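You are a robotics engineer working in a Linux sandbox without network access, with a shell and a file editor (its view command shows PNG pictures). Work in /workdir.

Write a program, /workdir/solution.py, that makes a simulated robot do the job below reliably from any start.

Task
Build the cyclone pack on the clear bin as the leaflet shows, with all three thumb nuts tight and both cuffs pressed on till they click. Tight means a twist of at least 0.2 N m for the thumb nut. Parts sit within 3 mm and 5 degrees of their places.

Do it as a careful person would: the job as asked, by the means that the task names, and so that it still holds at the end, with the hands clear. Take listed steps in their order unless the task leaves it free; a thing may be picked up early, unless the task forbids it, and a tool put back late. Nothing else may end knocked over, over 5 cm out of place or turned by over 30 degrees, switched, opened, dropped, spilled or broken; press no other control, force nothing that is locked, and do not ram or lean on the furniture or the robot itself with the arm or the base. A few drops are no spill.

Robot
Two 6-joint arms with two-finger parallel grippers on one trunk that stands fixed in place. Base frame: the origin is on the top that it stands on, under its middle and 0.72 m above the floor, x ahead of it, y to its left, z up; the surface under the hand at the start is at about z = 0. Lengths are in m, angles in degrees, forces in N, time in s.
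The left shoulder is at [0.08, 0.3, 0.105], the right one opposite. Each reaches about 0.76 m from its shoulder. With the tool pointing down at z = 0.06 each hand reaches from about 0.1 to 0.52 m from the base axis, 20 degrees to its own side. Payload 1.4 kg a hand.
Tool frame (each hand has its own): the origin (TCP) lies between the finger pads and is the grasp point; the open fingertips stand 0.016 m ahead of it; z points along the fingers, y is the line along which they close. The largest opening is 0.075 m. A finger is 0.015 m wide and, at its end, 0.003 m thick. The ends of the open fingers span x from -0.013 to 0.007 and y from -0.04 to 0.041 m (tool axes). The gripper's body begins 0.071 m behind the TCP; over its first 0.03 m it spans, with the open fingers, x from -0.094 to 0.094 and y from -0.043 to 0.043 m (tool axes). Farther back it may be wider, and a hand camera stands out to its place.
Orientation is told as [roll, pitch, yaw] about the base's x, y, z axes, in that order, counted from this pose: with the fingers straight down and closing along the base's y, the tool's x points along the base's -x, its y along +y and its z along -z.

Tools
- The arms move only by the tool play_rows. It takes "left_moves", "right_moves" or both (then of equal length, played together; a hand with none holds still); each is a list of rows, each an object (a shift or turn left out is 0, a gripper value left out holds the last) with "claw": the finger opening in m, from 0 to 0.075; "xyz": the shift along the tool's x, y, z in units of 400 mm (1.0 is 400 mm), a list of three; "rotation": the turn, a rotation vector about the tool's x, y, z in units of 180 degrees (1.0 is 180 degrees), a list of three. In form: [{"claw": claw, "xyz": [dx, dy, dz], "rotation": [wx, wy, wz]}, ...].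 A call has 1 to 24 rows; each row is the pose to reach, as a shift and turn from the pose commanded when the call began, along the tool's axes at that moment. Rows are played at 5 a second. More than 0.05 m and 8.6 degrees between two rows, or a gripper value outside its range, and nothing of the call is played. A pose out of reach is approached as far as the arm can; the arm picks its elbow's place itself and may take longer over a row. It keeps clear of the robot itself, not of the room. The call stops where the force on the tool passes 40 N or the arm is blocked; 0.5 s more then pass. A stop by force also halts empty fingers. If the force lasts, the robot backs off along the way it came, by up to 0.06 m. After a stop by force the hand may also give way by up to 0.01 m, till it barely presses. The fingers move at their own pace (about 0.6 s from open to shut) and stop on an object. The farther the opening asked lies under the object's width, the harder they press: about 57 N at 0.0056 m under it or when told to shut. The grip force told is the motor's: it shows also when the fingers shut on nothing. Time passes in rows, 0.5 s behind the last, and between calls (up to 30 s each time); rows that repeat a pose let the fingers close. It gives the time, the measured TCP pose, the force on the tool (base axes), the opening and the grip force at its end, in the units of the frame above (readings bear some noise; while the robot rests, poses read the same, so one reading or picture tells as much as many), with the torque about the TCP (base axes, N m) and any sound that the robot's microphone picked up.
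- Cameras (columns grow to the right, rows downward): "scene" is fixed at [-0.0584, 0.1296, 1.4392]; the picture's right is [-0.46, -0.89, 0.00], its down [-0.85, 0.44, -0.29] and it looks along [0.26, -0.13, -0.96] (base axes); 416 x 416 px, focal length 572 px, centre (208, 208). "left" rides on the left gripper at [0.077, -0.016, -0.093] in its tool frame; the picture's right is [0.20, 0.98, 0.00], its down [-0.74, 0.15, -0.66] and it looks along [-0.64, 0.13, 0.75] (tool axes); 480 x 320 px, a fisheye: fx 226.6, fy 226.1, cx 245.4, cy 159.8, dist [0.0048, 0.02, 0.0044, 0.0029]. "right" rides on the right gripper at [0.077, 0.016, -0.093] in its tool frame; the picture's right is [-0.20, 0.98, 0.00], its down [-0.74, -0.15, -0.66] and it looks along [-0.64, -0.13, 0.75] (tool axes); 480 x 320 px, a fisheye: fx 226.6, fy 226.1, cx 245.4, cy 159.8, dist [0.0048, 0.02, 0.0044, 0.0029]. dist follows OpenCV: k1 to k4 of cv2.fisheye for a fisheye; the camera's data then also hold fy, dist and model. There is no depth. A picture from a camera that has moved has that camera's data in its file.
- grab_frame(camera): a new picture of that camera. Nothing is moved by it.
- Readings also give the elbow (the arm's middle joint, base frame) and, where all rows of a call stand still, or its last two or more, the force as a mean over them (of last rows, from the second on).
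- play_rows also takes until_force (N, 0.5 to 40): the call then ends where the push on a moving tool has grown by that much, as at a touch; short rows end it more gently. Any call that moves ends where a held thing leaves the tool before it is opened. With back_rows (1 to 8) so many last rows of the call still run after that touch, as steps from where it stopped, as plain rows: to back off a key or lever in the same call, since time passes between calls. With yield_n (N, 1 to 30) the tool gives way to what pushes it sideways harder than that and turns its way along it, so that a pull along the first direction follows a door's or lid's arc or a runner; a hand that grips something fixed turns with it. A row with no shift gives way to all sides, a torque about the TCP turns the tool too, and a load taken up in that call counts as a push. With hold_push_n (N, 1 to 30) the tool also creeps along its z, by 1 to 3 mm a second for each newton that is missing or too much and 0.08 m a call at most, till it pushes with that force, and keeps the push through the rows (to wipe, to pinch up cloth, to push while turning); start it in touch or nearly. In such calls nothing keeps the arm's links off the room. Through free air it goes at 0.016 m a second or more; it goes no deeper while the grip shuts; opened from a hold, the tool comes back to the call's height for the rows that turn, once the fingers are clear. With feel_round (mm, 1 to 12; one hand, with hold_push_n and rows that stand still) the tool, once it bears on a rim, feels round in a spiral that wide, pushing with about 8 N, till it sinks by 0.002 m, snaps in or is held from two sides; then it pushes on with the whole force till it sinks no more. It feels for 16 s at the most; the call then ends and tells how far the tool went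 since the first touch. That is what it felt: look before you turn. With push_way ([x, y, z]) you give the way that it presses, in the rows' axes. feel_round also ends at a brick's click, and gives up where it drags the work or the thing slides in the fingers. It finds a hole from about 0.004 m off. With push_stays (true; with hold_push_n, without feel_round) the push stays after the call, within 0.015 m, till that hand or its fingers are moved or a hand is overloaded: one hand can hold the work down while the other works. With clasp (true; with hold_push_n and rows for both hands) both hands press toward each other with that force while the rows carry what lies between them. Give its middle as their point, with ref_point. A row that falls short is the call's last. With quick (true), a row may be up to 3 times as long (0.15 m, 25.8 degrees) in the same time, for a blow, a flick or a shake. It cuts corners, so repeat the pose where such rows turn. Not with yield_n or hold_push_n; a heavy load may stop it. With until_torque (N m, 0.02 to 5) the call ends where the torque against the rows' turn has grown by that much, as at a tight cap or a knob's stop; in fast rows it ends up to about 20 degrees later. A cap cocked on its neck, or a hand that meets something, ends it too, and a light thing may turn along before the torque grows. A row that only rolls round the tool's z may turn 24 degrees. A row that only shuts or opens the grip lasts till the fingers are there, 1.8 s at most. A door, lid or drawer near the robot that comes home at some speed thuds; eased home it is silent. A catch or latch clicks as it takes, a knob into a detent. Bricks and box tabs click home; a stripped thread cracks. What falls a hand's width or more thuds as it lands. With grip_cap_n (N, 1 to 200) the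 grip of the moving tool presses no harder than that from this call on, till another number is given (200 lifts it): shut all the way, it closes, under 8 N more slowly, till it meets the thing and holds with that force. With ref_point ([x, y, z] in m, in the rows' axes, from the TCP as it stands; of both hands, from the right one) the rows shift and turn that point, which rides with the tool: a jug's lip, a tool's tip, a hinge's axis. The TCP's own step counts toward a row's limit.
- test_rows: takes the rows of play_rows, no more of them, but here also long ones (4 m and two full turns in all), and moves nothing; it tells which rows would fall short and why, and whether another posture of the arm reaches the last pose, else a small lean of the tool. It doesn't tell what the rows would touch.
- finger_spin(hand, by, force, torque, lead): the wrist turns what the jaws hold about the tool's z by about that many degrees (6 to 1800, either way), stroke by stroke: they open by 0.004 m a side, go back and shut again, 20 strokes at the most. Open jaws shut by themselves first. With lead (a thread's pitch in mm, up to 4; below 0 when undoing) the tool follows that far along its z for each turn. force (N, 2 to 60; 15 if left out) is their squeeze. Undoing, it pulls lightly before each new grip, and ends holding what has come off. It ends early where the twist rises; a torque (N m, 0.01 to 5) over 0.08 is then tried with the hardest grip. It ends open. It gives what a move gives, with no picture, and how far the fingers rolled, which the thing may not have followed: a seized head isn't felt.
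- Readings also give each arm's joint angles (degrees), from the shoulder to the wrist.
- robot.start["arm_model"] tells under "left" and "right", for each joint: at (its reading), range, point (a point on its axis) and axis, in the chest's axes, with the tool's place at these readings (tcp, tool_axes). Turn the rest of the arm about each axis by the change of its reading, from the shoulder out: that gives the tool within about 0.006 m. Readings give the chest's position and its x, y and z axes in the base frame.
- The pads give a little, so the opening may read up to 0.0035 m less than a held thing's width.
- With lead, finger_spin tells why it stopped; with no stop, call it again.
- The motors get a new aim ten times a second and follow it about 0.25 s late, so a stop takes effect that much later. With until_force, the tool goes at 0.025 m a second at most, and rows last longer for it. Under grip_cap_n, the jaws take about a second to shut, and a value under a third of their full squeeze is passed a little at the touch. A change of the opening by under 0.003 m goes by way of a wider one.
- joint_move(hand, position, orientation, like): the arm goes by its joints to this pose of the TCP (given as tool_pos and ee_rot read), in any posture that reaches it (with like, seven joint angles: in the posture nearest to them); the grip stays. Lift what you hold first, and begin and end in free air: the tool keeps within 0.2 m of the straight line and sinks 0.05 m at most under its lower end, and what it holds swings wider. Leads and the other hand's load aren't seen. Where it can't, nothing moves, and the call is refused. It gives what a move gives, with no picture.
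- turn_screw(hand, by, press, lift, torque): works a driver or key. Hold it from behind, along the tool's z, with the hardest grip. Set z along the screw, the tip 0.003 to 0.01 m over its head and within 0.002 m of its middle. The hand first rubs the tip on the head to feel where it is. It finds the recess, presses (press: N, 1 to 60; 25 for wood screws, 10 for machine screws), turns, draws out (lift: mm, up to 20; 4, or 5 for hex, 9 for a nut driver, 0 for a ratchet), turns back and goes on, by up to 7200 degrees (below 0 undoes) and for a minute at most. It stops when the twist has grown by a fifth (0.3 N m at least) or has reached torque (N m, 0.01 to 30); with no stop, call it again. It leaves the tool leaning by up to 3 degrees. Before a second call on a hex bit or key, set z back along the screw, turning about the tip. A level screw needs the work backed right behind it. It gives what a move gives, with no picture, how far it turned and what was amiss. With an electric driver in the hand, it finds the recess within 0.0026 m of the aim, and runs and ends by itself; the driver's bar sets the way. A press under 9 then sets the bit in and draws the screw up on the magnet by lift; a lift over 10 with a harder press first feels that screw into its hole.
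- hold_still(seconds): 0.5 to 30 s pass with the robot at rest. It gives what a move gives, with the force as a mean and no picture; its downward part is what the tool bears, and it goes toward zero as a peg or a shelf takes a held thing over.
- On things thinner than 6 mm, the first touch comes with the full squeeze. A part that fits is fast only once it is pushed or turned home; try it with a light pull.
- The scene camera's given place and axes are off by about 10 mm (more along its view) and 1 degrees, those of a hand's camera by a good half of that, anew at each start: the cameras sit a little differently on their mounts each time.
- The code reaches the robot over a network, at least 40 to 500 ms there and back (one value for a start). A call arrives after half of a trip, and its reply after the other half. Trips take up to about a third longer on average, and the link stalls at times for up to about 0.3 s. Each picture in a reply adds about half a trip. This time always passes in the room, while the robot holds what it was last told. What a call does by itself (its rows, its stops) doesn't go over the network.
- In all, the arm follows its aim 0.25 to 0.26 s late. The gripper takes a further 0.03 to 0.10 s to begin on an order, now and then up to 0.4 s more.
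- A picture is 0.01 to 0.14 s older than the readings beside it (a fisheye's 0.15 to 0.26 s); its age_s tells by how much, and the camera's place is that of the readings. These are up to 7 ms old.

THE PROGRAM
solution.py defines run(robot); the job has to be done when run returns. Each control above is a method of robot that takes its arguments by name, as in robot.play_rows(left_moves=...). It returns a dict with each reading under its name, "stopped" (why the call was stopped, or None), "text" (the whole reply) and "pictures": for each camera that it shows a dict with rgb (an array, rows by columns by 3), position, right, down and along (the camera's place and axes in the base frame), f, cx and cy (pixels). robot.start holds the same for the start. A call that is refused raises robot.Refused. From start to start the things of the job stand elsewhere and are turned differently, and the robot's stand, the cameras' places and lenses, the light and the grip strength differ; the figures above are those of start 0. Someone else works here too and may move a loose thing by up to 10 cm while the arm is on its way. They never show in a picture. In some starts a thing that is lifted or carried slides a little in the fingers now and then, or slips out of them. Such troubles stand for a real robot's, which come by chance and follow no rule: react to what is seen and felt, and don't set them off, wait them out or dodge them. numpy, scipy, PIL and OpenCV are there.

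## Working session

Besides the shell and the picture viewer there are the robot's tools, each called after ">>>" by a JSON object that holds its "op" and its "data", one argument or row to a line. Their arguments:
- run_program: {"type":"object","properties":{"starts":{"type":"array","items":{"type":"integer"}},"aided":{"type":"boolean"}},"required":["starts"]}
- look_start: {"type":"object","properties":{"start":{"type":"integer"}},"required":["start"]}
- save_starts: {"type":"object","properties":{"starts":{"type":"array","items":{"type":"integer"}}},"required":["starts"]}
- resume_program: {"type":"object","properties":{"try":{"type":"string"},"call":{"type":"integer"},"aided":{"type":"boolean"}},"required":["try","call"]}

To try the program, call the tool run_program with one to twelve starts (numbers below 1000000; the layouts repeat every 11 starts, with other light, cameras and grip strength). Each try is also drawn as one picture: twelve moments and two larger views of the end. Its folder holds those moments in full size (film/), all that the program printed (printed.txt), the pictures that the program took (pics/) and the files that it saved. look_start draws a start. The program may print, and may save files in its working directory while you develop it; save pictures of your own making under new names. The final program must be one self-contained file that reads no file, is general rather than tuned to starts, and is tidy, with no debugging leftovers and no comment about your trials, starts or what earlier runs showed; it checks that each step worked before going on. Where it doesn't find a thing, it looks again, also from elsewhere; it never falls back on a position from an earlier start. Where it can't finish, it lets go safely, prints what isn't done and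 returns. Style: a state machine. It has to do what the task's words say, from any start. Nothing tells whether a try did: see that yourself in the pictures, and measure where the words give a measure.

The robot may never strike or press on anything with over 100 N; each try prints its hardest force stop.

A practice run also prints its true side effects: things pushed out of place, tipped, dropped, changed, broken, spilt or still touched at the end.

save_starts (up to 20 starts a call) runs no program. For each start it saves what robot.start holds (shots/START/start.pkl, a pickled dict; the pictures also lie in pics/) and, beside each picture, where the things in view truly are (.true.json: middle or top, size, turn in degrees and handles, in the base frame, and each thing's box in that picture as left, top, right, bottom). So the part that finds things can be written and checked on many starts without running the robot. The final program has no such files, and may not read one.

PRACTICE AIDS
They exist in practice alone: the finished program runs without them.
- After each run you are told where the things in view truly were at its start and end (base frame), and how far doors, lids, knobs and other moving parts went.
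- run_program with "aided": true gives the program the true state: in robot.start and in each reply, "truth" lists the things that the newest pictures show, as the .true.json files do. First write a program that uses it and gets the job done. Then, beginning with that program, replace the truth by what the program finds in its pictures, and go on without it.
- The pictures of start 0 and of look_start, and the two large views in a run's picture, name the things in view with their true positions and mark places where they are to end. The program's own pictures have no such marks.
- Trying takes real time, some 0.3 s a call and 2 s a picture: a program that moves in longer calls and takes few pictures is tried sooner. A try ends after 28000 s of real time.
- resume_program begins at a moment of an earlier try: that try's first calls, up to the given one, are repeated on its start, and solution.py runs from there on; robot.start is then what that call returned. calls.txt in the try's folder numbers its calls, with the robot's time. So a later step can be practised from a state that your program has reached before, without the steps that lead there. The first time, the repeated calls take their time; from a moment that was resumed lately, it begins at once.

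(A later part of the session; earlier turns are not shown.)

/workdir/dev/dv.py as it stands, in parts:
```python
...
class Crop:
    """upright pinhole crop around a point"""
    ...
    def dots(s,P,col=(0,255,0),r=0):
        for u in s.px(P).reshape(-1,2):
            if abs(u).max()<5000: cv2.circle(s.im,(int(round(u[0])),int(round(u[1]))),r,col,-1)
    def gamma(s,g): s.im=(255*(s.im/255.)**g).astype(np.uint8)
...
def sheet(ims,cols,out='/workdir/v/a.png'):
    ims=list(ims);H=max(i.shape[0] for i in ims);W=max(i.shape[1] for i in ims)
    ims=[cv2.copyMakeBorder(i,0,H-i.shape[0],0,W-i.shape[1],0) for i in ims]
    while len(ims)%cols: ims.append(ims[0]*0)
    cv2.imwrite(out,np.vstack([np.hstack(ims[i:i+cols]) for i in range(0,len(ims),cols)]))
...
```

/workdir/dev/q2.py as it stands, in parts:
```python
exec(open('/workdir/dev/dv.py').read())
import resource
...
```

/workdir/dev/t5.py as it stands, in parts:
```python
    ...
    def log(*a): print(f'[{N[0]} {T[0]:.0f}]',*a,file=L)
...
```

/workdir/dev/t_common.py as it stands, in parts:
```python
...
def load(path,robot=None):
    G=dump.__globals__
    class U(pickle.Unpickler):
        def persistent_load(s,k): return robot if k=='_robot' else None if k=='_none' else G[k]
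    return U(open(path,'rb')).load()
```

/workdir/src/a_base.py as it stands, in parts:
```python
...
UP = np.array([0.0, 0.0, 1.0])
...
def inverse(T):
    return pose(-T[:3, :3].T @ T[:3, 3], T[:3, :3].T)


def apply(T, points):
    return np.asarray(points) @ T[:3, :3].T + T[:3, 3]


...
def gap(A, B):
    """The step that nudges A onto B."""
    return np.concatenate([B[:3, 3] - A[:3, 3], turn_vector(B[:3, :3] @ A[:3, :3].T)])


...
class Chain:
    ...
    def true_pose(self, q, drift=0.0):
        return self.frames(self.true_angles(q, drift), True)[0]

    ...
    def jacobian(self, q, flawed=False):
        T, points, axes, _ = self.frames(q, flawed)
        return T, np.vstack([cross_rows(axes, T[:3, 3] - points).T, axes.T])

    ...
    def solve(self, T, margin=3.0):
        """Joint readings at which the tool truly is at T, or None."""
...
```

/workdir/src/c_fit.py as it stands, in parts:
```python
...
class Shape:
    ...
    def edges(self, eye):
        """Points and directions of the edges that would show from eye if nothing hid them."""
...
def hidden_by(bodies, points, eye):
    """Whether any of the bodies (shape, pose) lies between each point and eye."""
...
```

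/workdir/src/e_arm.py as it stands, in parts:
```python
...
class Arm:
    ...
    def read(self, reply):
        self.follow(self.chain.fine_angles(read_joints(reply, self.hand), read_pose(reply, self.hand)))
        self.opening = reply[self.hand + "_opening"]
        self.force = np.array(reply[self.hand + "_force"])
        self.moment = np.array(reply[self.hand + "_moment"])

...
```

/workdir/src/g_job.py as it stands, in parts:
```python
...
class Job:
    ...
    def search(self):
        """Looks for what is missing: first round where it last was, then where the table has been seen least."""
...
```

```bash
cd /workdir; cat > dev/l1.py <<'E'
import re,sys,glob,numpy as np
def vec(s): return np.array(s.split(),float)
rows={}
for f in sorted(glob.glob(f'runs/{sys.argv[1]}_start*/log.txt')):
    st=f.split('start')[1].split('/')[0];L=open(f).read().split('\n');dh=np.zeros(6);kind=None
    for i,l in enumerate(L):
        m=re.search(r'== pick (.*) cpu',l)
        if m: kind=m[1];dh=np.zeros(6);slid=''
        m=re.search(r'approach True \d+ (\w+) tilt (\d+)',l)
        if m: tilt=m[1][0]+m[2]
        if ' held ' in l:
            v=re.findall(r'\[([-\d\. ]+)\]',l)[1:];dh=dh+vec(v[-1] if 'SLID' in l else v[0]);slid+='S'*('SLID' in l)
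        if 'fit pack_shift' in l: ps=vec(re.findall(r'\[([-\d\. ]+)\]',l)[1])
        m=re.search(r'lowered ([-\d\.]+)',l)
        if m and not any('set_down' in x for x in L[i-9:i]):
            nxt=' '.join(L[i+1:i+9]);rel=re.search(r'fit release \w+ q ([\d\.]+) \d+ \[([-\d\. ]+)\]',nxt)
            rows.setdefault(kind,[]).append((st,tilt,float(m[1]),ps[2],dh[:3].round(1),slid,'STICK' if 'sticks' in ' '.join(L[i+1:i+4]) else (rel[1],vec(rel[2])) if rel else ''))
for k,r in rows.items():
    if len(sys.argv)>2 and sys.argv[2] in k:
        for x in r: print(*x[:3],'packz',x[3],'held',x[4],x[5],'raw',round(x[2]+x[3]-x[4][2],1),x[6][0] if isinstance(x[6],tuple) else x[6])
    ok=[x for x in r if isinstance(x[6],tuple)]
    if ok:
        a=np.array([x[2] for x in ok]);q=np.array([float(x[6][0]) for x in ok]);s=np.array([x[6][1] for x in ok]);h=np.array([x[4] for x in ok])
        print(f'{k:22s} n {len(ok)} stuck {len(r)-len(ok)} low {a.min():.1f}/{np.median(a):.1f}/{a.max():.1f} packz {np.median([x[3] for x in ok]):.1f} held {np.median(h,0).round(1)} sd {h.std(0).round(1)} relq {q.min():.2f}/{np.median(q):.2f} z {s[:,2].min()}/{np.median(s[:,2]):.1f}/{s[:,2].max()} lean {np.hypot(s[:,3],s[:,4]).max():.1f}')
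E
python3 dev/l1.py 022 nut; grep -h SLID runs/022*/log.txt | grep -v nut | cut -c1-150
```

```text
[151 286]    held mesh shroud q 0.4 [ 1.3  0.7 -0.9  0.4  0.9 -0. ] SLID 0.46 [ 2.2  0.6 -1.5  0.4  1.  -0.6] o 0.0539
[213 393]    held purple cone q 0.48 [-0.4 -0.2  0.4 -0.  -0.2  0. ] SLID 0.54 [-1.6 -0.3  1.3 -0.1 -0.5  0.1] o 0.024
[416 775]    held purple cone q 0.56 [-0.2 -0.2  0.7 -0.3 -0.4 -0. ] SLID 0.66 [-1.3  0.2  2.5 -0.7 -0.8  0.6] o 0.0242
[438 809]    held purple cone q 0.52 [-1.4 -0.2  0.1 -0.1  0.4  0.1] SLID 0.58 [-2.  -0.   0.6 -0.1  0.5  0.2] o 0.0243
[125 259]    held green inlet cuff q 0.41 [-0.5  0.   0.9 -0.2 -0.9 -0. ] SLID 0.49 [-1.3 -0.1  1.4 -0.6 -1.1  1. ] o 0.0292
[276 538]    held purple cone q 0.48 [-1.4 -0.4 -0.7 -0.2  0.3  0.1] SLID 0.54 [-2.3 -0.4 -0.2 -0.2  0.4  0.8] o 0.0243
[295 620]    held purple cone q 0.52 [-0.7 -0.   0.5  0.2 -0.6  0. ] SLID 0.6 [-1.9  0.1  1.3  0.5 -0.7  0.4] o 0.0241
[116 226]    held green inlet cuff q 0.31 [-2.3 -0.2  0.3  0.1  1.9  0. ] SLID 0.72 [-5.  -0.2  1.7  0.2 -4.4  0.8] o 0.0289Traceback (most recent call last):
  File "/workdir/dev/l1.py", line 12, in <module>
    v=re.findall(r'\[([-\d\. ]+)\]',l)[1:];dh=dh+vec(v[-1] if 'SLID' in l else v[0]);slid+='S'*('SLID' in l)
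                                                                               ~^^^
IndexError: list index out of range
```

```bash
cd /workdir; sed -i "s/if ' held ' in l:/if '   held ' in l:/" dev/l1.py; python3 dev/l1.py 022 nut
```

```text
red dust tube          n 11 stuck 0 low -0.8/-0.5/0.3 packz 0.5 held [-0.2 -0.1  0.6] sd [0.6 0.4 0.4] relq 0.64/0.70 z 0.5/0.9/1.7 lean 0.6
green inlet cuff       n 10 stuck 1 low -0.4/0.2/0.6 packz 0.4 held [-0.2  0.   0.9] sd [1.6 0.3 0.6] relq 0.45/0.53 z 0.3/0.8/1.1 lean 0.7
mesh shroud            n 10 stuck 0 low -2.2/-1.2/-0.5 packz 0.5 held [ 1.2  0.  -0.2] sd [0.6 0.4 0.7] relq 0.38/0.48 z -3.8/-2.7/-0.1 lean 2.7
black cone carrier     n 10 stuck 0 low 0.0/0.6/1.5 packz 0.2 held [0.1 0.2 0.4] sd [0.3 0.4 0.3] relq 0.50/0.54 z 0.2/0.5/0.9 lean 0.3
purple cone            n 58 stuck 0 low -1.2/0.1/1.0 packz 0.8 held [-0.8  0.2  0.6] sd [0.5 0.4 0.4] relq 0.44/0.69 z -0.8/1.1/1.9 lean 1.2
orange gasket          n 8 stuck 1 low -0.7/-0.1/0.1 packz 0.8 held [0.4 0.2 0.4] sd [0.4 0.2 0.2] relq 0.44/0.46 z -0.5/0.2/0.4 lean 0.2
grey vortex plate      n 8 stuck 2 low -1.3/-0.2/1.8 packz 0.3 held [ 0.6 -0.  -0.2] sd [0.3 0.4 0.4] relq 0.42/0.44 z -0.0/0.4/0.9 lean 0.4
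white pleated filter   n 8 stuck 0 low -0.2/0.6/1.1 packz 0.4 held [ 0.4 -0.1  0.4] sd [0.3 0.2 0.4] relq 0.55/0.56 z 0.3/0.6/1.1 lean 0.5
blue foam sleeve       n 8 stuck 0 low -0.0/0.5/0.7 packz 0.3 held [ 1.1 -0.1 -0.1] sd [0.5 0.3 0.4] relq 0.58/0.65 z -0.2/0.2/0.4 lean 0.7
purple filter lid      n 8 stuck 0 low 0.5/1.9/2.4 packz 0.2 held [ 0.  -0.1  0.4] sd [1.3 0.2 0.4] relq 0.41/0.43 z 0.8/1.1/1.5 lean 0.6
1 r20 4.1 packz 0.9 held [ 1.3 -0.5 -1.3] S raw 6.3 0.45
1 l26 3.0 packz 2.1 held [ 2.   0.2 -0.4] S raw 5.5 0.55
1 l20 7.4 packz 1.1 held [ 1.6  0.4 -0.3] S raw 8.8 STICK
1 l20 7.0 packz 0.9 held [ 1.7  0.4 -0.5] S raw 8.4 0.12
10 r20 5.0 packz 1.1 held [0.9 0.  0.3]  raw 5.8 0.48
10 l20 4.2 packz 1.5 held [ 2.5  0.2 -0.5] S raw 6.2 0.48
10 r26 5.7 packz 0.7 held [0.6 0.  0.3]  raw 6.1 0.54
11 l20 4.6 packz 1.2 held [ 2.1  0.5 -0.2] S raw 6.0 0.49
11 r20 5.1 packz 1.2 held [ 0.4 -0.5  0. ]  raw 6.3 0.52
11 r26 7.8 packz 1.2 held [ 2.5 -0.3  1.3] S raw 7.7 STICK
11 r26 7.7 packz 1.3 held [ 2.6 -0.1  1.2] S raw 7.8 STICK
11 r26 4.6 packz 1.4 held [2.6 0.1 1. ] S raw 5.0 0.55
2 l20 4.4 packz 1.2 held [ 1.4  0.5 -0.3] S raw 5.9 0.63
2 l32 5.9 packz 1.1 held [0.4 0.3 0.6]  raw 6.4 0.56
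2 r20 5.5 packz 1.1 held [ 0.5 -0.3  0.4]  raw 6.2 0.55
3 r20 5.1 packz 1.2 held [ 1.2 -0.6 -0.3] S raw 6.6 0.55
3 r32 5.9 packz 0.9 held [0.7 0.1 0.9]  raw 5.9 0.64
3 l26 7.3 packz 1.5 held [2.5 0.4 0.8] SS raw 8.0 0.12
4 r32 7.0 packz 1.2 held [ 2.8  0.  -0.2] S raw 8.4 0.17
6 r20 7.7 packz 1.1 held [ 0.1 -0.3  0.1]  raw 8.7 STICK
6 r20 4.7 packz 1.3 held [ 0.4 -0.2  0.2]  raw 5.8 0.53
6 l32 7.5 packz 1.3 held [1.7 0.6 0.3] S raw 8.5 STICK
6 l32 6.0 packz 1.2 held [1.7 1.1 1. ] S raw 6.2 0.44
6 l32 6.8 packz 1.2 held [-2.7  0.2  2.1] S raw 5.9 0.37
8 r38 -0.3 packz 1.0 held [-0.9  0.  -5.6] S raw 6.3 0.0
8 r20 6.9 packz 0.7 held [ 3.7 -0.5 -1.1] SS raw 8.7 0.13
thumb nut              n 21 stuck 5 low -0.3/5.1/7.3 packz 1.2 held [1.3 0.1 0. ] sd [1.4 0.4 1.4] relq 0.00/0.49 z -2.8/0.3/1.9 lean 1.6
yellow outlet cuff     n 3 stuck 1 low -0.8/-0.2/-0.1 packz 0.9 held [ 0.   0.4 -0.3] sd [0.4 0.2 0.3] relq 0.42/0.49 z -0.1/0.0/0.1 lean 0.7
```

```bash
cd /workdir; cat > dev/ctx.sh <<'E'
#!/bin/bash
# ctx.sh run_start pattern [n-th] [after]: log from the last choose before the pattern
f=runs/$1/log.txt; l=$(grep -n "$2" $f | sed -n "${3:-1}p" | cut -d: -f1); s=$(head -$l $f | grep -n "== choose" | tail -1 | cut -d: -f1)
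sed -n "$((s+1)),$((l+${4:-0}))p" $f | grep -v "== \(pick\|carry\|insert\|release\|tick\)" | sed 's/ cpu.*//; s/   */ /g' | cut -c1-190
E
chmod +x dev/ctx.sh; for a in "3 slipped" "10 slipped" "5 slipped" "10 get.hold" "9 barred"; do set -- $a; echo "--- $a"; dev/ctx.sh 022_start$1 $2 1 4; done; echo "--- 7"; dev/ctx.sh 022_start7 "not where" 1 3;  for n in 2 4 5 6; do echo "--- $n";dev/ctx.sh 022_start$n "not where" 1 6; done
```

```text
--- 3 slipped
[489 792] approach True 18 right tilt 32 cost 0.87 room [56. 9.] aside [0. 0. 0.] at [ 631.6 -278.6 0. ]
[490 792] fit pick/fit lid q 0.43 219 [1.7 0.1 0.9 0. 0. 0.1]
[494 798] settle True [-1. -0.3 3.6] [-0.2 -0.3 1.5] [ 0. -0.3 -0.3] [ 0.1 -0. -0. ]
[495 799] grip 0.0 F[-1.3 0.1 0.2] M[-0.03 0.02 -0.01] o0.0312
[497 802] held purple filter lid q 0.12 [0.5 0.2 0.4 0. 0.6 0.1] o 0.0312
[499 805] text: ['stopped in row 10 (right hand): the held thing left the tool; the commanded pose is now the measured one']
[499 805] == dropped purple filter lid
[500 806] text: ["right hand out of reach, approached as far as the arm can: row 2 (row 2: the arm can't take that pose from this posture; short by 0.005 m and 0.0 degrees)"]
[500 806] PRINT Setback: the purple filter lid slipped out of the fingers.
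[500 806] == search purple filter lid
[519 832] fit take_stock/fit yellow q 0.48 85 [0.2 0.6 0. 0. 0. 0. ]
[519 832] fit take_stock/fit nut q 0.66 34 [-0.5 1.1 -0. 0. 0. 0. ]
[519 832] stock 6 missing []
--- 10 slipped
[573 1021] approach True 20 right tilt 32 cost 0.94 room [51. 9.] aside [0. 0. 0.] at [ 611. -254. 0.]
[574 1021] fit pick/fit lid q 0.48 184 [-0.1 -0.2 0.3 0. 0. -0.1]
[576 1025] settle True [ 0.5 0.6 -1. ] [-0.1 0.2 0.1]
[577 1027] grip 0.0 F[1.2 0.1 0.8] M[-0.01 0.07 -0.02] o0.0313
[578 1029] text: ['stopped in row 8 (right hand): the held thing left the tool; the commanded pose is now the measured one']
[578 1029] == dropped purple filter lid
[579 1031] PRINT Setback: the purple filter lid slipped out of the fingers.
[579 1031] == search purple filter lid
[599 1062] fit take_stock/fit yellow q 0.49 85 [ 0.8 -0.2 -0. 0. 0. 0. ]
[599 1062] fit adopt/fit lid q 0.11 241 [ 0.8 -0.8 0. 0. 0. 0.7]
[599 1062] stock 6 missing []
--- 5 slipped
[494 858] approach True 21 left tilt 32 cost 2.07 room [9.2 3.5] aside [0. 0. 0.] at [275.4 44.9 0. ]
[495 858] fit pick/fit cone q 0.53 88 [-0.2 0.2 0.3 0. 0. 0. ]
[498 863] settle True [ 0.8 -1. 2.3] [-0.5 0. 0.4] [-0.1 -0. 0.1]
[499 864] grip 0.0 F[-0.6 -0.3 0. ] M[ 0. -0.02 -0.01] o0.0239
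[501 866] held purple cone q 0.42 [-0.4 0.3 1.1 0.1 -0.7 0. ] alt 0.47 [-2.5 0. 1.8 -0. -2.4 -0. ] o 0.0237
[503 870] text: ['stopped in row 8 (left hand): the held thing left the tool; the commanded pose is now the measured one']
[503 870] == dropped purple cone
[504 871] PRINT Setback: the purple cone slipped out of the fingers.
[504 871] == search purple cone
[524 904] fit take_stock/fit plate q 0.45 218 [-0.1 -0.4 0. 0. 0. 0.1]
[524 904] fit take_stock/fit nut q 0.74 25 [ 0.3 -1. 0. 0. 0. 0. ]
[524 904] stock 6 missing ['purple cone']
--- 10 get.hold
[354 669] approach True 12 left tilt 38 cost 2.59 room [10.6 39.8] aside [0. 0. 0.] at [ 121.1 -215.9 0. ]
[355 669] fit pick/fit cone q 0.59 88 [-0.2 -0.5 0.4 0. 0. 0. ]
[357 673] text: ["left hand out of reach, approached as far as the arm can: row 3 (row 3: the arm would meet the robot's body; short by 0.004 m and 0.0 degrees)"]
[358 674] text: ["left hand out of reach, approached as far as the arm can: row 1 (row 1: the arm would meet the robot's body; short by 0.004 m and 0.0 degrees)"]
[359 675] text: ["left hand out of reach, approached as far as the arm can: row 1 (row 1: the arm would meet the robot's body; short by 0.004 m and 0.0 degrees)"]
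[360 676] text: ["left hand out of reach, approached as far as the arm can: row 1 (row 1: the arm would meet the robot's body; short by 0.004 m and 0.0 degrees)"]
[360 676] settle False [ 3.9 0.5 10.8] [ 3.8 0.5 10.7] [ 3.8 0.5 10.7] [ 3.8 0.5 10.6] [-0.3 -0.2 0.5]
[361 677] text: ["left hand out of reach, approached as far as the arm can: row 1 (row 1: the arm would meet the robot's body; short by 0.005 m and 0.0 degrees)"]
[362 678] text: ["left hand out of reach, approached as far as the arm can: row 1 (row 1: the arm would meet the robot's body; short by 0.005 m and 0.0 degrees)"]
[363 678] text: ["left hand out of reach, approached as far as the arm can: row 1 (row 1: the arm would meet the robot's body; short by 0.005 m and 0.0 degrees)"]
[364 679] text: ["left hand out of reach, approached as far as the arm can: row 1 (row 1: the arm would meet the robot's body; short by 0.005 m and 0.0 degrees)"]
[365 680] text: ["left hand out of reach, approached as far as the arm can: row 1 (row 1: the arm would meet the robot's body; short by 0.005 m and 0.0 degrees)"]
[366 681] text: ["left hand out of reach, approached as far as the arm can: row 1 (row 1: the arm would meet the robot's body; short by 0.005 m and 0.0 degrees)"]
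[366 681] settle False [ 3.8 0.5 10.6] [ 3.7 0.5 10.5] [ 3.7 0.5 10.4] [ 3.7 0.4 10.4] [ 3.6 0.4 10.4] [ 3.6 0.4 10.3] [ 3.6 0.5 10.2] [-0.3 -0.2 0.4]
[367 683] grip 0.041 F[ 0.5 -0.2 0.6] M[0.03 0.02 0.01] o0.0413
[368 684] PRINT Setback: the fingers did not get hold of the purple cone.
[368 684] == search purple cone
[390 726] fit take_stock/fit lid q 0.53 237 [ 0.4 1. 0.1 0. 0. -0. ]
[390 726] fit take_stock/fit nut q 0.59 49 [-1.8 0.2 -0. 0. 0. 0. ]
[390 726] fit take_stock/fit nut q 0.47 54 [ 0.9 -0.4 0.1 0. 0. 0. ]
--- 9 barred
[111 233] approach True 1 right tilt 0 cost 5.19 room [2.2 9.1] aside [0. 0. 0.] at [ 159.1 -292.5 0. ]
[112 233] fit pick/fit green q 0.63 92 [0.1 0.5 0.3 0. 0. 0. ]
[114 237] settle True [ 0.5 -0.1 1.3] [ 0. -0.3 0. ]
[115 238] grip 0.0 F[ 0.5 -0.9 0.7] M[ 0.03 -0.01 0.01] o0.0293
[117 241] held green inlet cuff q 0.75 [ 0.4 0.2 0.5 -0.2 -0.1 0. ] o 0.0293
[118 241] test: right hand would fall short: row 20, 21, 22, 23 (row 20: joint 4 at its end (1 is at the shoulder); short by 0.025 m and 267.0 degrees; another posture of the arm reaches the
[119 241] test: right hand would fall short: row 20, 21, 22 (row 20: joint 4 at its end (1 is at the shoulder); short by 0.03 m and 240.0 degrees; another posture of the arm reaches the last
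[119 241] PRINT Setback: the way is barred for the green inlet cuff.
[120 241] held green inlet cuff q 0.74 [ 0.1 0.1 0.2 -0.1 -0. 0. ] o 0.0293
[121 241] test: right hand would fall short: row 20, 21, 22, 23 (row 20: joint 4 at its end (1 is at the shoulder); short by 0.025 m and 267.0 degrees; another posture of the arm reaches the
[122 241] test: right hand would fall short: row 20, 21, 22 (row 20: joint 4 at its end (1 is at the shoulder); short by 0.03 m and 240.0 degrees; another posture of the arm reaches the last
--- 7
[318 573] approach True 29 right tilt 26 cost 1.63 room [17.2 3.4] aside [0. 0. 0.] at [497.6 -51.3 0. ]
[319 573] fit pick/fit cone q 0.1 86 [ 2.8 -0.4 0.1 0. 0. 0. ]
[319 573] PRINT Setback: the purple cone is not where it was.
[319 573] == search purple cone
[338 603] fit take_stock/fit plate q 0.49 235 [-0.7 0.6 -0.1 0. 0. 0.2]
[338 603] fit take_stock/fit sleeve q 0.79 146 [0.1 0.5 0. 0. 0. 0. ]
--- 2
[179 379] approach True 53 right tilt 32 cost 0.57 room [49.7 32.5] aside [0. 0. 0.] at [232.1 245.9 0. ]
[180 379] fit pick/fit carrier q 0.06 317 [-0.6 0.6 -0. 0. 0. 0.5]
[180 379] PRINT Setback: the black cone carrier is not where it was.
[180 379] == search black cone carrier
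[203 426] fit take_stock/fit sleeve q 0.64 101 [-1.1 -1.8 -0. 0. 0. 0. ]
[203 426] fit take_stock/fit yellow q 0.51 73 [-1.2 -1.6 0. 0. 0. 0. ]
[203 426] fit take_stock/fit cone q 0.66 90 [ 0.4 0.6 -0.2 0. 0. 0. ]
[203 426] fit take_stock/fit cone q 0.66 88 [ 0.7 0.3 -0. 0. 0. 0. ]
[203 426] fit take_stock/fit cone q 0.66 88 [ 0.6 0.7 -0.1 0. 0. 0. ]
--- 4
[150 276] approach True 75 right tilt 20 cost 0.49 room [14.5 10.8] aside [0. 0. 0.] at [365.3 128.8 0. ]
[151 276] fit pick/fit shroud q 0.07 167 [ 0.5 1.1 -0. 0. 0. 0. ]
[151 276] PRINT Setback: the mesh shroud is not where it was.
[151 276] == search mesh shroud
[166 300] test: left hand would fall short: row 23, 24 (row 23: joint 6 at its end (1 is at the shoulder); short by 0.002 m and 150.0 degrees; another posture of the arm reaches the last pos
[167 300] test: left hand would fall short: row 22, 23 (row 22: joint 6 at its end (1 is at the shoulder); short by 0.01 m and 149.0 degrees; another posture of the arm reaches the last pose
[168 300] test: left hand would fall short: row 23, 24 (row 23: joint 6 at its end (1 is at the shoulder); short by 0.002 m and 144.0 degrees; another posture of the arm reaches the last pos
[169 300] test: left hand would fall short: row 22, 23 (row 22: joint 6 at its end (1 is at the shoulder); short by 0.006 m and 146.0 degrees; another posture of the arm reaches the last pos
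[169 300] fit take_stock/fit gasket q 0.56 205 [-0.9 -0.9 0.1 0. 0. 0. ]
--- 5
[299 514] test: right hand would fall short: row 22 (row 22: joint 4 at its end (1 is at the shoulder); short by 0.011 m and 275.0 degrees; another posture of the arm reaches the last pose)
[300 514] test: right hand would fall short: row 23 (row 23: joint 4 at its end (1 is at the shoulder); short by 0.016 m and 276.0 degrees; another posture of the arm reaches the last pose)
[301 514] test: right hand would fall short: row 22 (row 22: joint 4 at its end (1 is at the shoulder); short by 0.011 m and 275.0 degrees; another posture of the arm reaches the last pose)
[302 514] test: right hand would fall short: row 23 (row 23: joint 4 at its end (1 is at the shoulder); short by 0.016 m and 276.0 degrees; another posture of the arm reaches the last pose)
[303 514] test: right hand would fall short: row 22 (row 22: joint 4 at its end (1 is at the shoulder); short by 0.011 m and 275.0 degrees; another posture of the arm reaches the last pose)
[304 514] test: right hand would fall short: row 23 (row 23: joint 4 at its end (1 is at the shoulder); short by 0.016 m and 276.0 degrees; another posture of the arm reaches the last pose)
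[305 514] test: right hand would fall short: row 22 (row 22: joint 4 at its end (1 is at the shoulder); short by 0.011 m and 275.0 degrees; another posture of the arm reaches the last pose)
[306 514] test: right hand would fall short: row 23 (row 23: joint 4 at its end (1 is at the shoulder); short by 0.016 m and 276.0 degrees; another posture of the arm reaches the last pose)
[307 514] test: right hand would fall short: row 22 (row 22: joint 4 at its end (1 is at the shoulder); short by 0.011 m and 275.0 degrees; another posture of the arm reaches the last pose)
[308 514] test: right hand would fall short: row 23 (row 23: joint 4 at its end (1 is at the shoulder); short by 0.016 m and 276.0 degrees; another posture of the arm reaches the last pose)
[309 514] test: right hand would fall short: row 22 (row 22: joint 4 at its end (1 is at the shoulder); short by 0.011 m and 275.0 degrees; another posture of the arm reaches the last pose)
[310 514] test: right hand would fall short: row 23 (row 23: joint 4 at its end (1 is at the shoulder); short by 0.016 m and 276.0 degrees; another posture of the arm reaches the last pose)
[311 514] test: right hand would fall short: row 22 (row 22: joint 4 at its end (1 is at the shoulder); short by 0.011 m and 275.0 degrees; another posture of the arm reaches the last pose)
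[312 514] test: right hand would fall short: row 23 (row 23: joint 4 at its end (1 is at the shoulder); short by 0.016 m and 276.0 degrees; another posture of the arm reaches the last pose)
[313 514] test: right hand would fall short: row 22 (row 22: joint 4 at its end (1 is at the shoulder); short by 0.011 m and 275.0 degrees; another posture of the arm reaches the last pose)
[314 514] test: right hand would fall short: row 23 (row 23: joint 4 at its end (1 is at the shoulder); short by 0.016 m and 276.0 degrees; another posture of the arm reaches the last pose)
[315 514] test: right hand would fall short: row 22 (row 22: joint 4 at its end (1 is at the shoulder); short by 0.011 m and 275.0 degrees; another posture of the arm reaches the last pose)
[316 514] test: right hand would fall short: row 23 (row 23: joint 4 at its end (1 is at the shoulder); short by 0.016 m and 276.0 degrees; another posture of the arm reaches the last pose)
[318 566] approach True 95 right tilt 26 cost 0.53 room [26.4 9.6] aside [0. 0. 0.] at [332. 155.1 0. ]
[319 566] fit pick/fit shroud q 0.48 167 [ 1.8 -0.9 -0.2 0. 0. 0. ]
[319 566] PRINT Setback: the orange gasket is not where it was.
[319 566] == search mesh shroud
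[340 602] fit take_stock/fit cone q 0.67 88 [ 0. -0.1 0. 0. 0. 0. ]
[340 602] fit take_stock/fit cone q 0.68 88 [ 0. -0.2 0. 0. 0. 0. ]
[340 602] fit take_stock/fit nut q 0.64 49 [-0.2 0.3 -0.1 0. 0. 0. ]
[340 602] stock 6 missing []
[340 602] == choose mesh shroud
--- 6
[115 273] approach True 78 left tilt 20 cost 0.54 room [13.1 9.7] aside [0. 0. 0.] at [107. 28.9 0. ]
[116 273] fit pick/fit green q 0.06 87 [ 1.2 3.6 -0. 0. 0. 0. ]
[116 273] PRINT Setback: the green inlet cuff is not where it was.
[116 273] == search green inlet cuff
[134 310] fit take_stock/fit carrier q 0.71 224 [ 0.5 -0. 0.1 0. 0. -0. ]
[134 310] fit take_stock/fit sleeve q 0.6 119 [-0.9 -1.8 0. 0. 0. 0. ]
[134 310] fit take_stock/fit nut q 0.59 37 [ 0.8 -0.1 0.2 0. 0. 0. ]
[134 310] fit adopt/fit green q 0.19 72 [-0.4 -1.8 -0. 0. 0. 0. ]
[134 310] stock 6 missing []
```

```bash
cd /workdir; cat > dev/sv.py <<'E'
# usage: sv.py run start:call ... : shows the logged views with the thing's model
exec(open('/workdir/dev/dv.py').read())
rows=[]
for a in sys.argv[2:]:
    s,c=a.split(':');R=f'/workdir/runs/{sys.argv[1]}_start{s}/views/';NS=[int(f[:-4]) for f in os.listdir(R)]
    n,state,v,th,held,tr=load(R+f'{min(NS,key=lambda n:abs(n-int(c)))}.pkl')
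    im=np.ascontiguousarray(v.rgb[:,:,::-1]);cv2.putText(im,f'{s}:{n} {state}',(3,14),0,0.5,(0,255,255),1);c2=im[:,:320]*0
    if th is not None:
        T=th.T if held is None else v.tool@held
        C=Crop(v,apply(T,UP*th.kind.height/2),max(th.kind.radius*1.3,th.kind.height*0.7,0.03),320);C.gamma(0.7)
        p,_=th.kind.shape.edges(apply(inverse(T),v.T[:3,3]));p=apply(T,p);C.dots(p[~hidden_by([(th.kind.shape,T)],p,v.T[:3,3])],r=1);c2=C.im
    rows.append(np.hstack([im,c2]))
sheet(rows,2 if len(rows)>2 else 1)
E
grep -l "SLID 0.72" runs/022*/log.txt; python3 dev/sv.py 022 3:497 5:501 7:319 8:116 6:116 5:319
```

```text
runs/022_start7/log.txt
```

```bash
cd /workdir; python3 dev/sv.py 022 3:497 5:501 7:319 7:116 7:113 5:319; dev/ctx.sh 022_start7 "Done: green" | head -12
```

```text
[109 217] approach True 87 right tilt 20 cost 0.5 room [43.3 9.7] aside [0. 0. 0.] at [ 282.6 -305.8 0. ]
[110 217] fit pick/fit green q 0.61 88 [-0. 0.2 0.7 0. 0. 0. ]
[113 223] settle True [0.8 0. 3.1] [-0.1 -0.5 0.2] [ 0.1 -0.1 0.1]
[114 224] grip 0.0 F[-0.3 0.5 1.9] M[ 0.04 0.05 -0.06] o0.0289
[116 226] held green inlet cuff q 0.31 [-2.3 -0.2 0.3 0.1 1.9 0. ] SLID 0.72 [-5. -0.2 1.7 0.2 -4.4 0.8] o 0.0289
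[119 235] held green inlet cuff q 0.7 [ 0. 0.2 0.1 -0. -0.1 -0.2] o 0.0289
[119 235] fit pack_shift tube q 0.47 428 [ 0.2 0.7 0.3 -0.1 0. -0. ]
[120 237] settle True [0. 0.4 3.3] [-0. -0.3 -0.3] [-0. 0. -0.2]
[121 238] step [ 0.1 -0.4 8.2 0. 0. -0.2] [0.4 0.9 0.4]
[122 240] step [-0.4 -0.5 2. 0.1 -0. -0.1] [1.9 1.7 3.4]
[123 241] text: ['heard: snap']
[123 241] step [-0.3 -0.4 0.4 0.2 -0.2 -0.1] [1.3 2.6 7.3]
```

View /workdir/v/a.png

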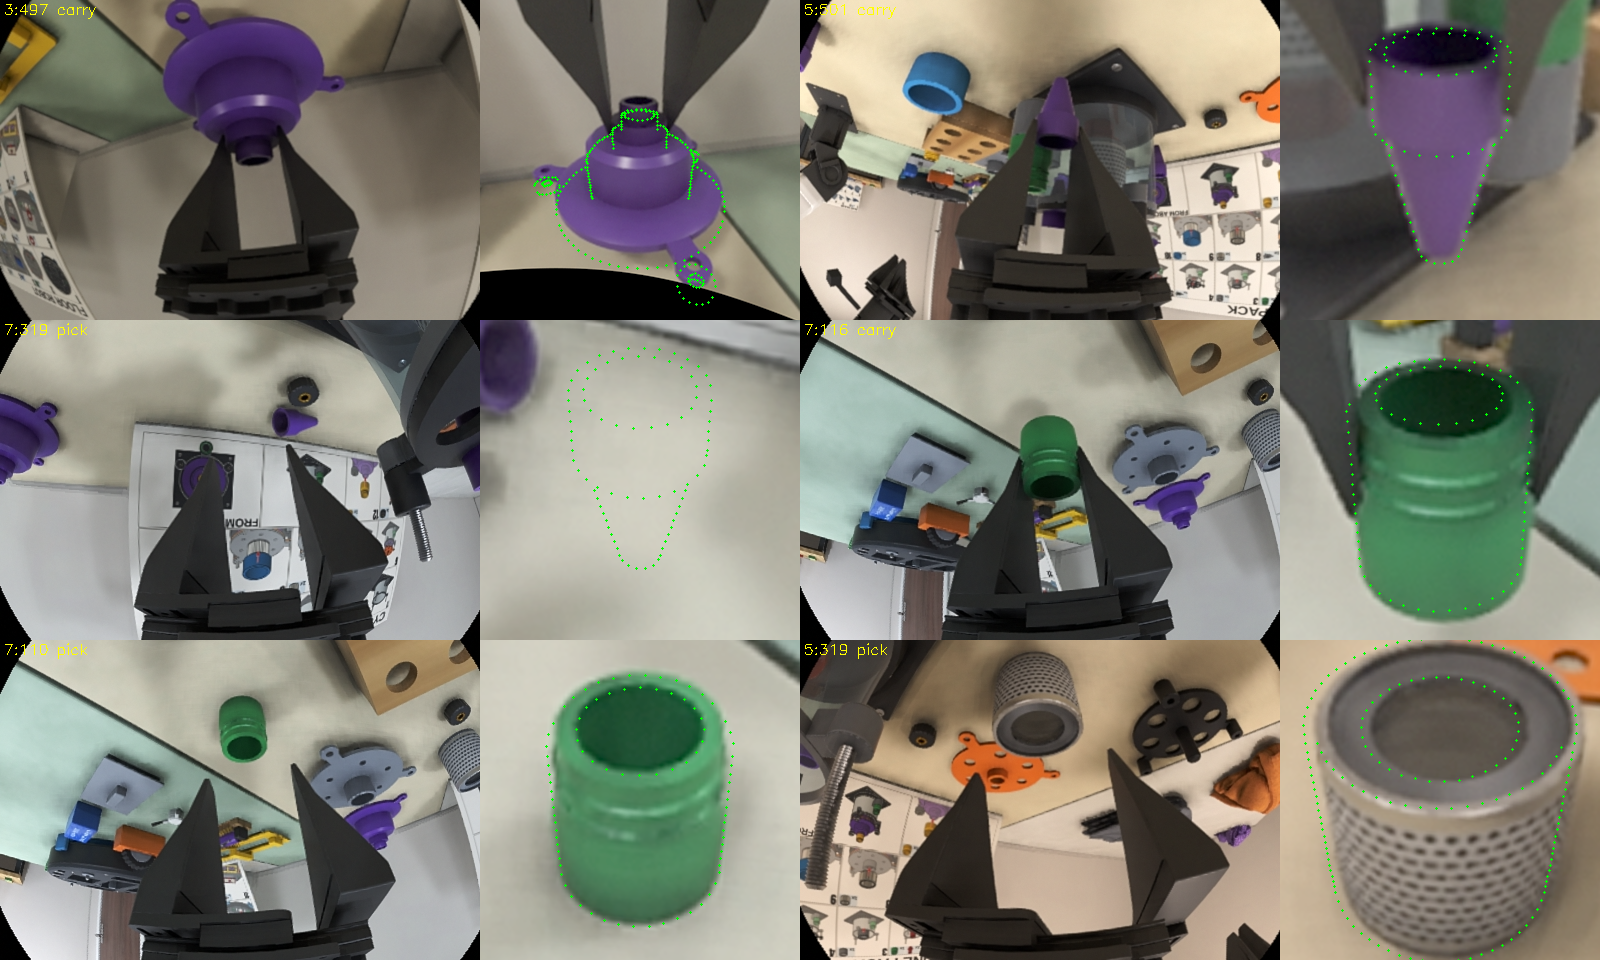

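```bash
cd /workdir; cat > dev/q3.py <<'E'
exec(open('/workdir/dev/dv.py').read())
def chains(n,run='022'):
    f=sorted(glob.glob(f'/workdir/runs/{run}_start{n}/state*.pkl'))[0];job=load(f)[2];return {a.hand:a.chain for a in job.arms}
for n,c in((3,499),(10,578),(5,503)):
    C=chains(n)
    for r in load(f'runs/022_start{n}/qs.pkl'):
        if c-5<r[0]<=c: print(n,r[0],r[2],(C[r[3]].true_pose(r[4])[:3,3]*1e3).round(),r[7])
D=[]
for n in range(1,12):
    C=chains(n);last={}
    for N,state,who,h,q,cmd,F,M,o,claw in load(f'runs/022_start{n}/qs.pkl'):
        ch=C[h];qc=q.copy()
        for _ in range(3): T,J=ch.jacobian(qc);qc=qc+np.linalg.solve(J,gap(T,cmd))
        if h in last and who=='settle' and state in('pick','insert'): D.append((n*2+(h=='left'),np.degrees(qc-last[h][1]),np.degrees(q-last[h][0]),np.degrees(last[h][0]-last[h][1]),np.degrees(q-qc),last[h][2]))
        last[h]=(q,qc,np.degrees(qc-last[h][1]) if h in last else q*0)
A,dc,dq,e0,e1,dp=[np.array(x) for x in zip(*D)];print(len(A))
for j in range(6):
    print('joint',j,'e1 sd',e1[:,j].std().round(2),'mean',e1[:,j].mean().round(2))
    for same in (1,-1):
        out=[]
        for lo,hi in((0,.03),(.03,.06),(.06,.1),(.1,.2),(.2,.4),(.4,2)):
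            k=(abs(dc[:,j])>lo)&(abs(dc[:,j])<=hi)&(np.sign(dc[:,j]*dp[:,j])==same);x=(dq[k,j]-dc[k,j])*np.sign(dc[k,j])
            out.append(f'{k.sum():3d}:{x.mean():5.2f}±{x.std():.2f}' if k.sum()>3 else '       -      ')
        print('  ','same' if same>0 else 'rev ',*out)
E
python3 dev/q3.py
```

```text
3 495 grip [ 628. -278.   57.] [-0.03  0.02 -0.01]
3 496 glide [ 626. -277.   94.] [0.06 0.07 0.02]
3 499 travel [ 622. -266.  256.] [-0.01  0.    0.01]
10 575 glide [ 607. -258.   61.] [-0.01  0.05 -0.03]
10 576 glide [ 607. -258.   57.] [-0.03  0.04 -0.03]
10 577 grip [ 608. -258.   57.] [-0.01  0.07 -0.02]
10 578 glide [ 605. -258.   96.] [0.03 0.07 0.03]
5 499 grip [272.  50.  50.] [ 0.   -0.02 -0.01]
5 500 glide [272.  53.  83.] [ 0.03  0.01 -0.06]
5 503 travel [316.  23. 199.] [0.03 0.02 0.  ]
869
joint 0 e1 sd 0.18 mean -0.03
   same 129:-0.00±0.07 117:-0.01±0.08 128:-0.01±0.07 207:-0.02±0.10  94:-0.02±0.11   5: 0.08±0.11
   rev   43:-0.04±0.08  29: 0.01±0.08  44:-0.01±0.09  42:-0.04±0.07  28:-0.01±0.12        -      
joint 1 e1 sd 0.4 mean 0.09
   same  54: 0.03±0.11  53: 0.03±0.12  72:-0.02±0.14 148:-0.02±0.17 215:-0.03±0.21 121:-0.03±0.31
   rev   34:-0.06±0.10  24:-0.11±0.14  22:-0.11±0.10  47:-0.19±0.16  48:-0.22±0.20  28:-0.43±0.34
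joint 2 e1 sd 0.45 mean 0.01
   same  36: 0.08±0.25  30: 0.09±0.26  44: 0.07±0.20 108: 0.08±0.29 189: 0.07±0.29 149: 0.12±0.47
   rev   21:-0.08±0.13  22:-0.13±0.24  34:-0.18±0.24  50:-0.11±0.33  84:-0.19±0.29  92:-0.24±0.50
joint 3 e1 sd 0.35 mean 0.11
   same  31: 0.07±0.20  46: 0.02±0.14  67: 0.01±0.20 141: 0.04±0.24 170: 0.10±0.28 109: 0.06±0.36
   rev   31:-0.09±0.22  33:-0.06±0.15  28:-0.10±0.16  65:-0.10±0.18  67:-0.10±0.27  75:-0.26±0.34
joint 4 e1 sd 0.23 mean -0.01
   same 125:-0.01±0.06  97:-0.01±0.10 120:-0.03±0.10 180:-0.02±0.16 103:-0.01±0.16  16: 0.02±0.18
   rev   50: 0.00±0.05  29:-0.05±0.04  34:-0.06±0.06  64:-0.10±0.08  44:-0.04±0.16   4: 0.14±0.23
joint 5 e1 sd 0.2 mean -0.01
   same 117:-0.01±0.08 122:-0.00±0.07 125:-0.02±0.10 155:-0.01±0.13  81:-0.02±0.15  14: 0.04±0.16
   rev   61:-0.02±0.07  53:-0.03±0.09  51:-0.04±0.07  57:-0.06±0.12  25:-0.09±0.16   4:-0.11±0.07
```

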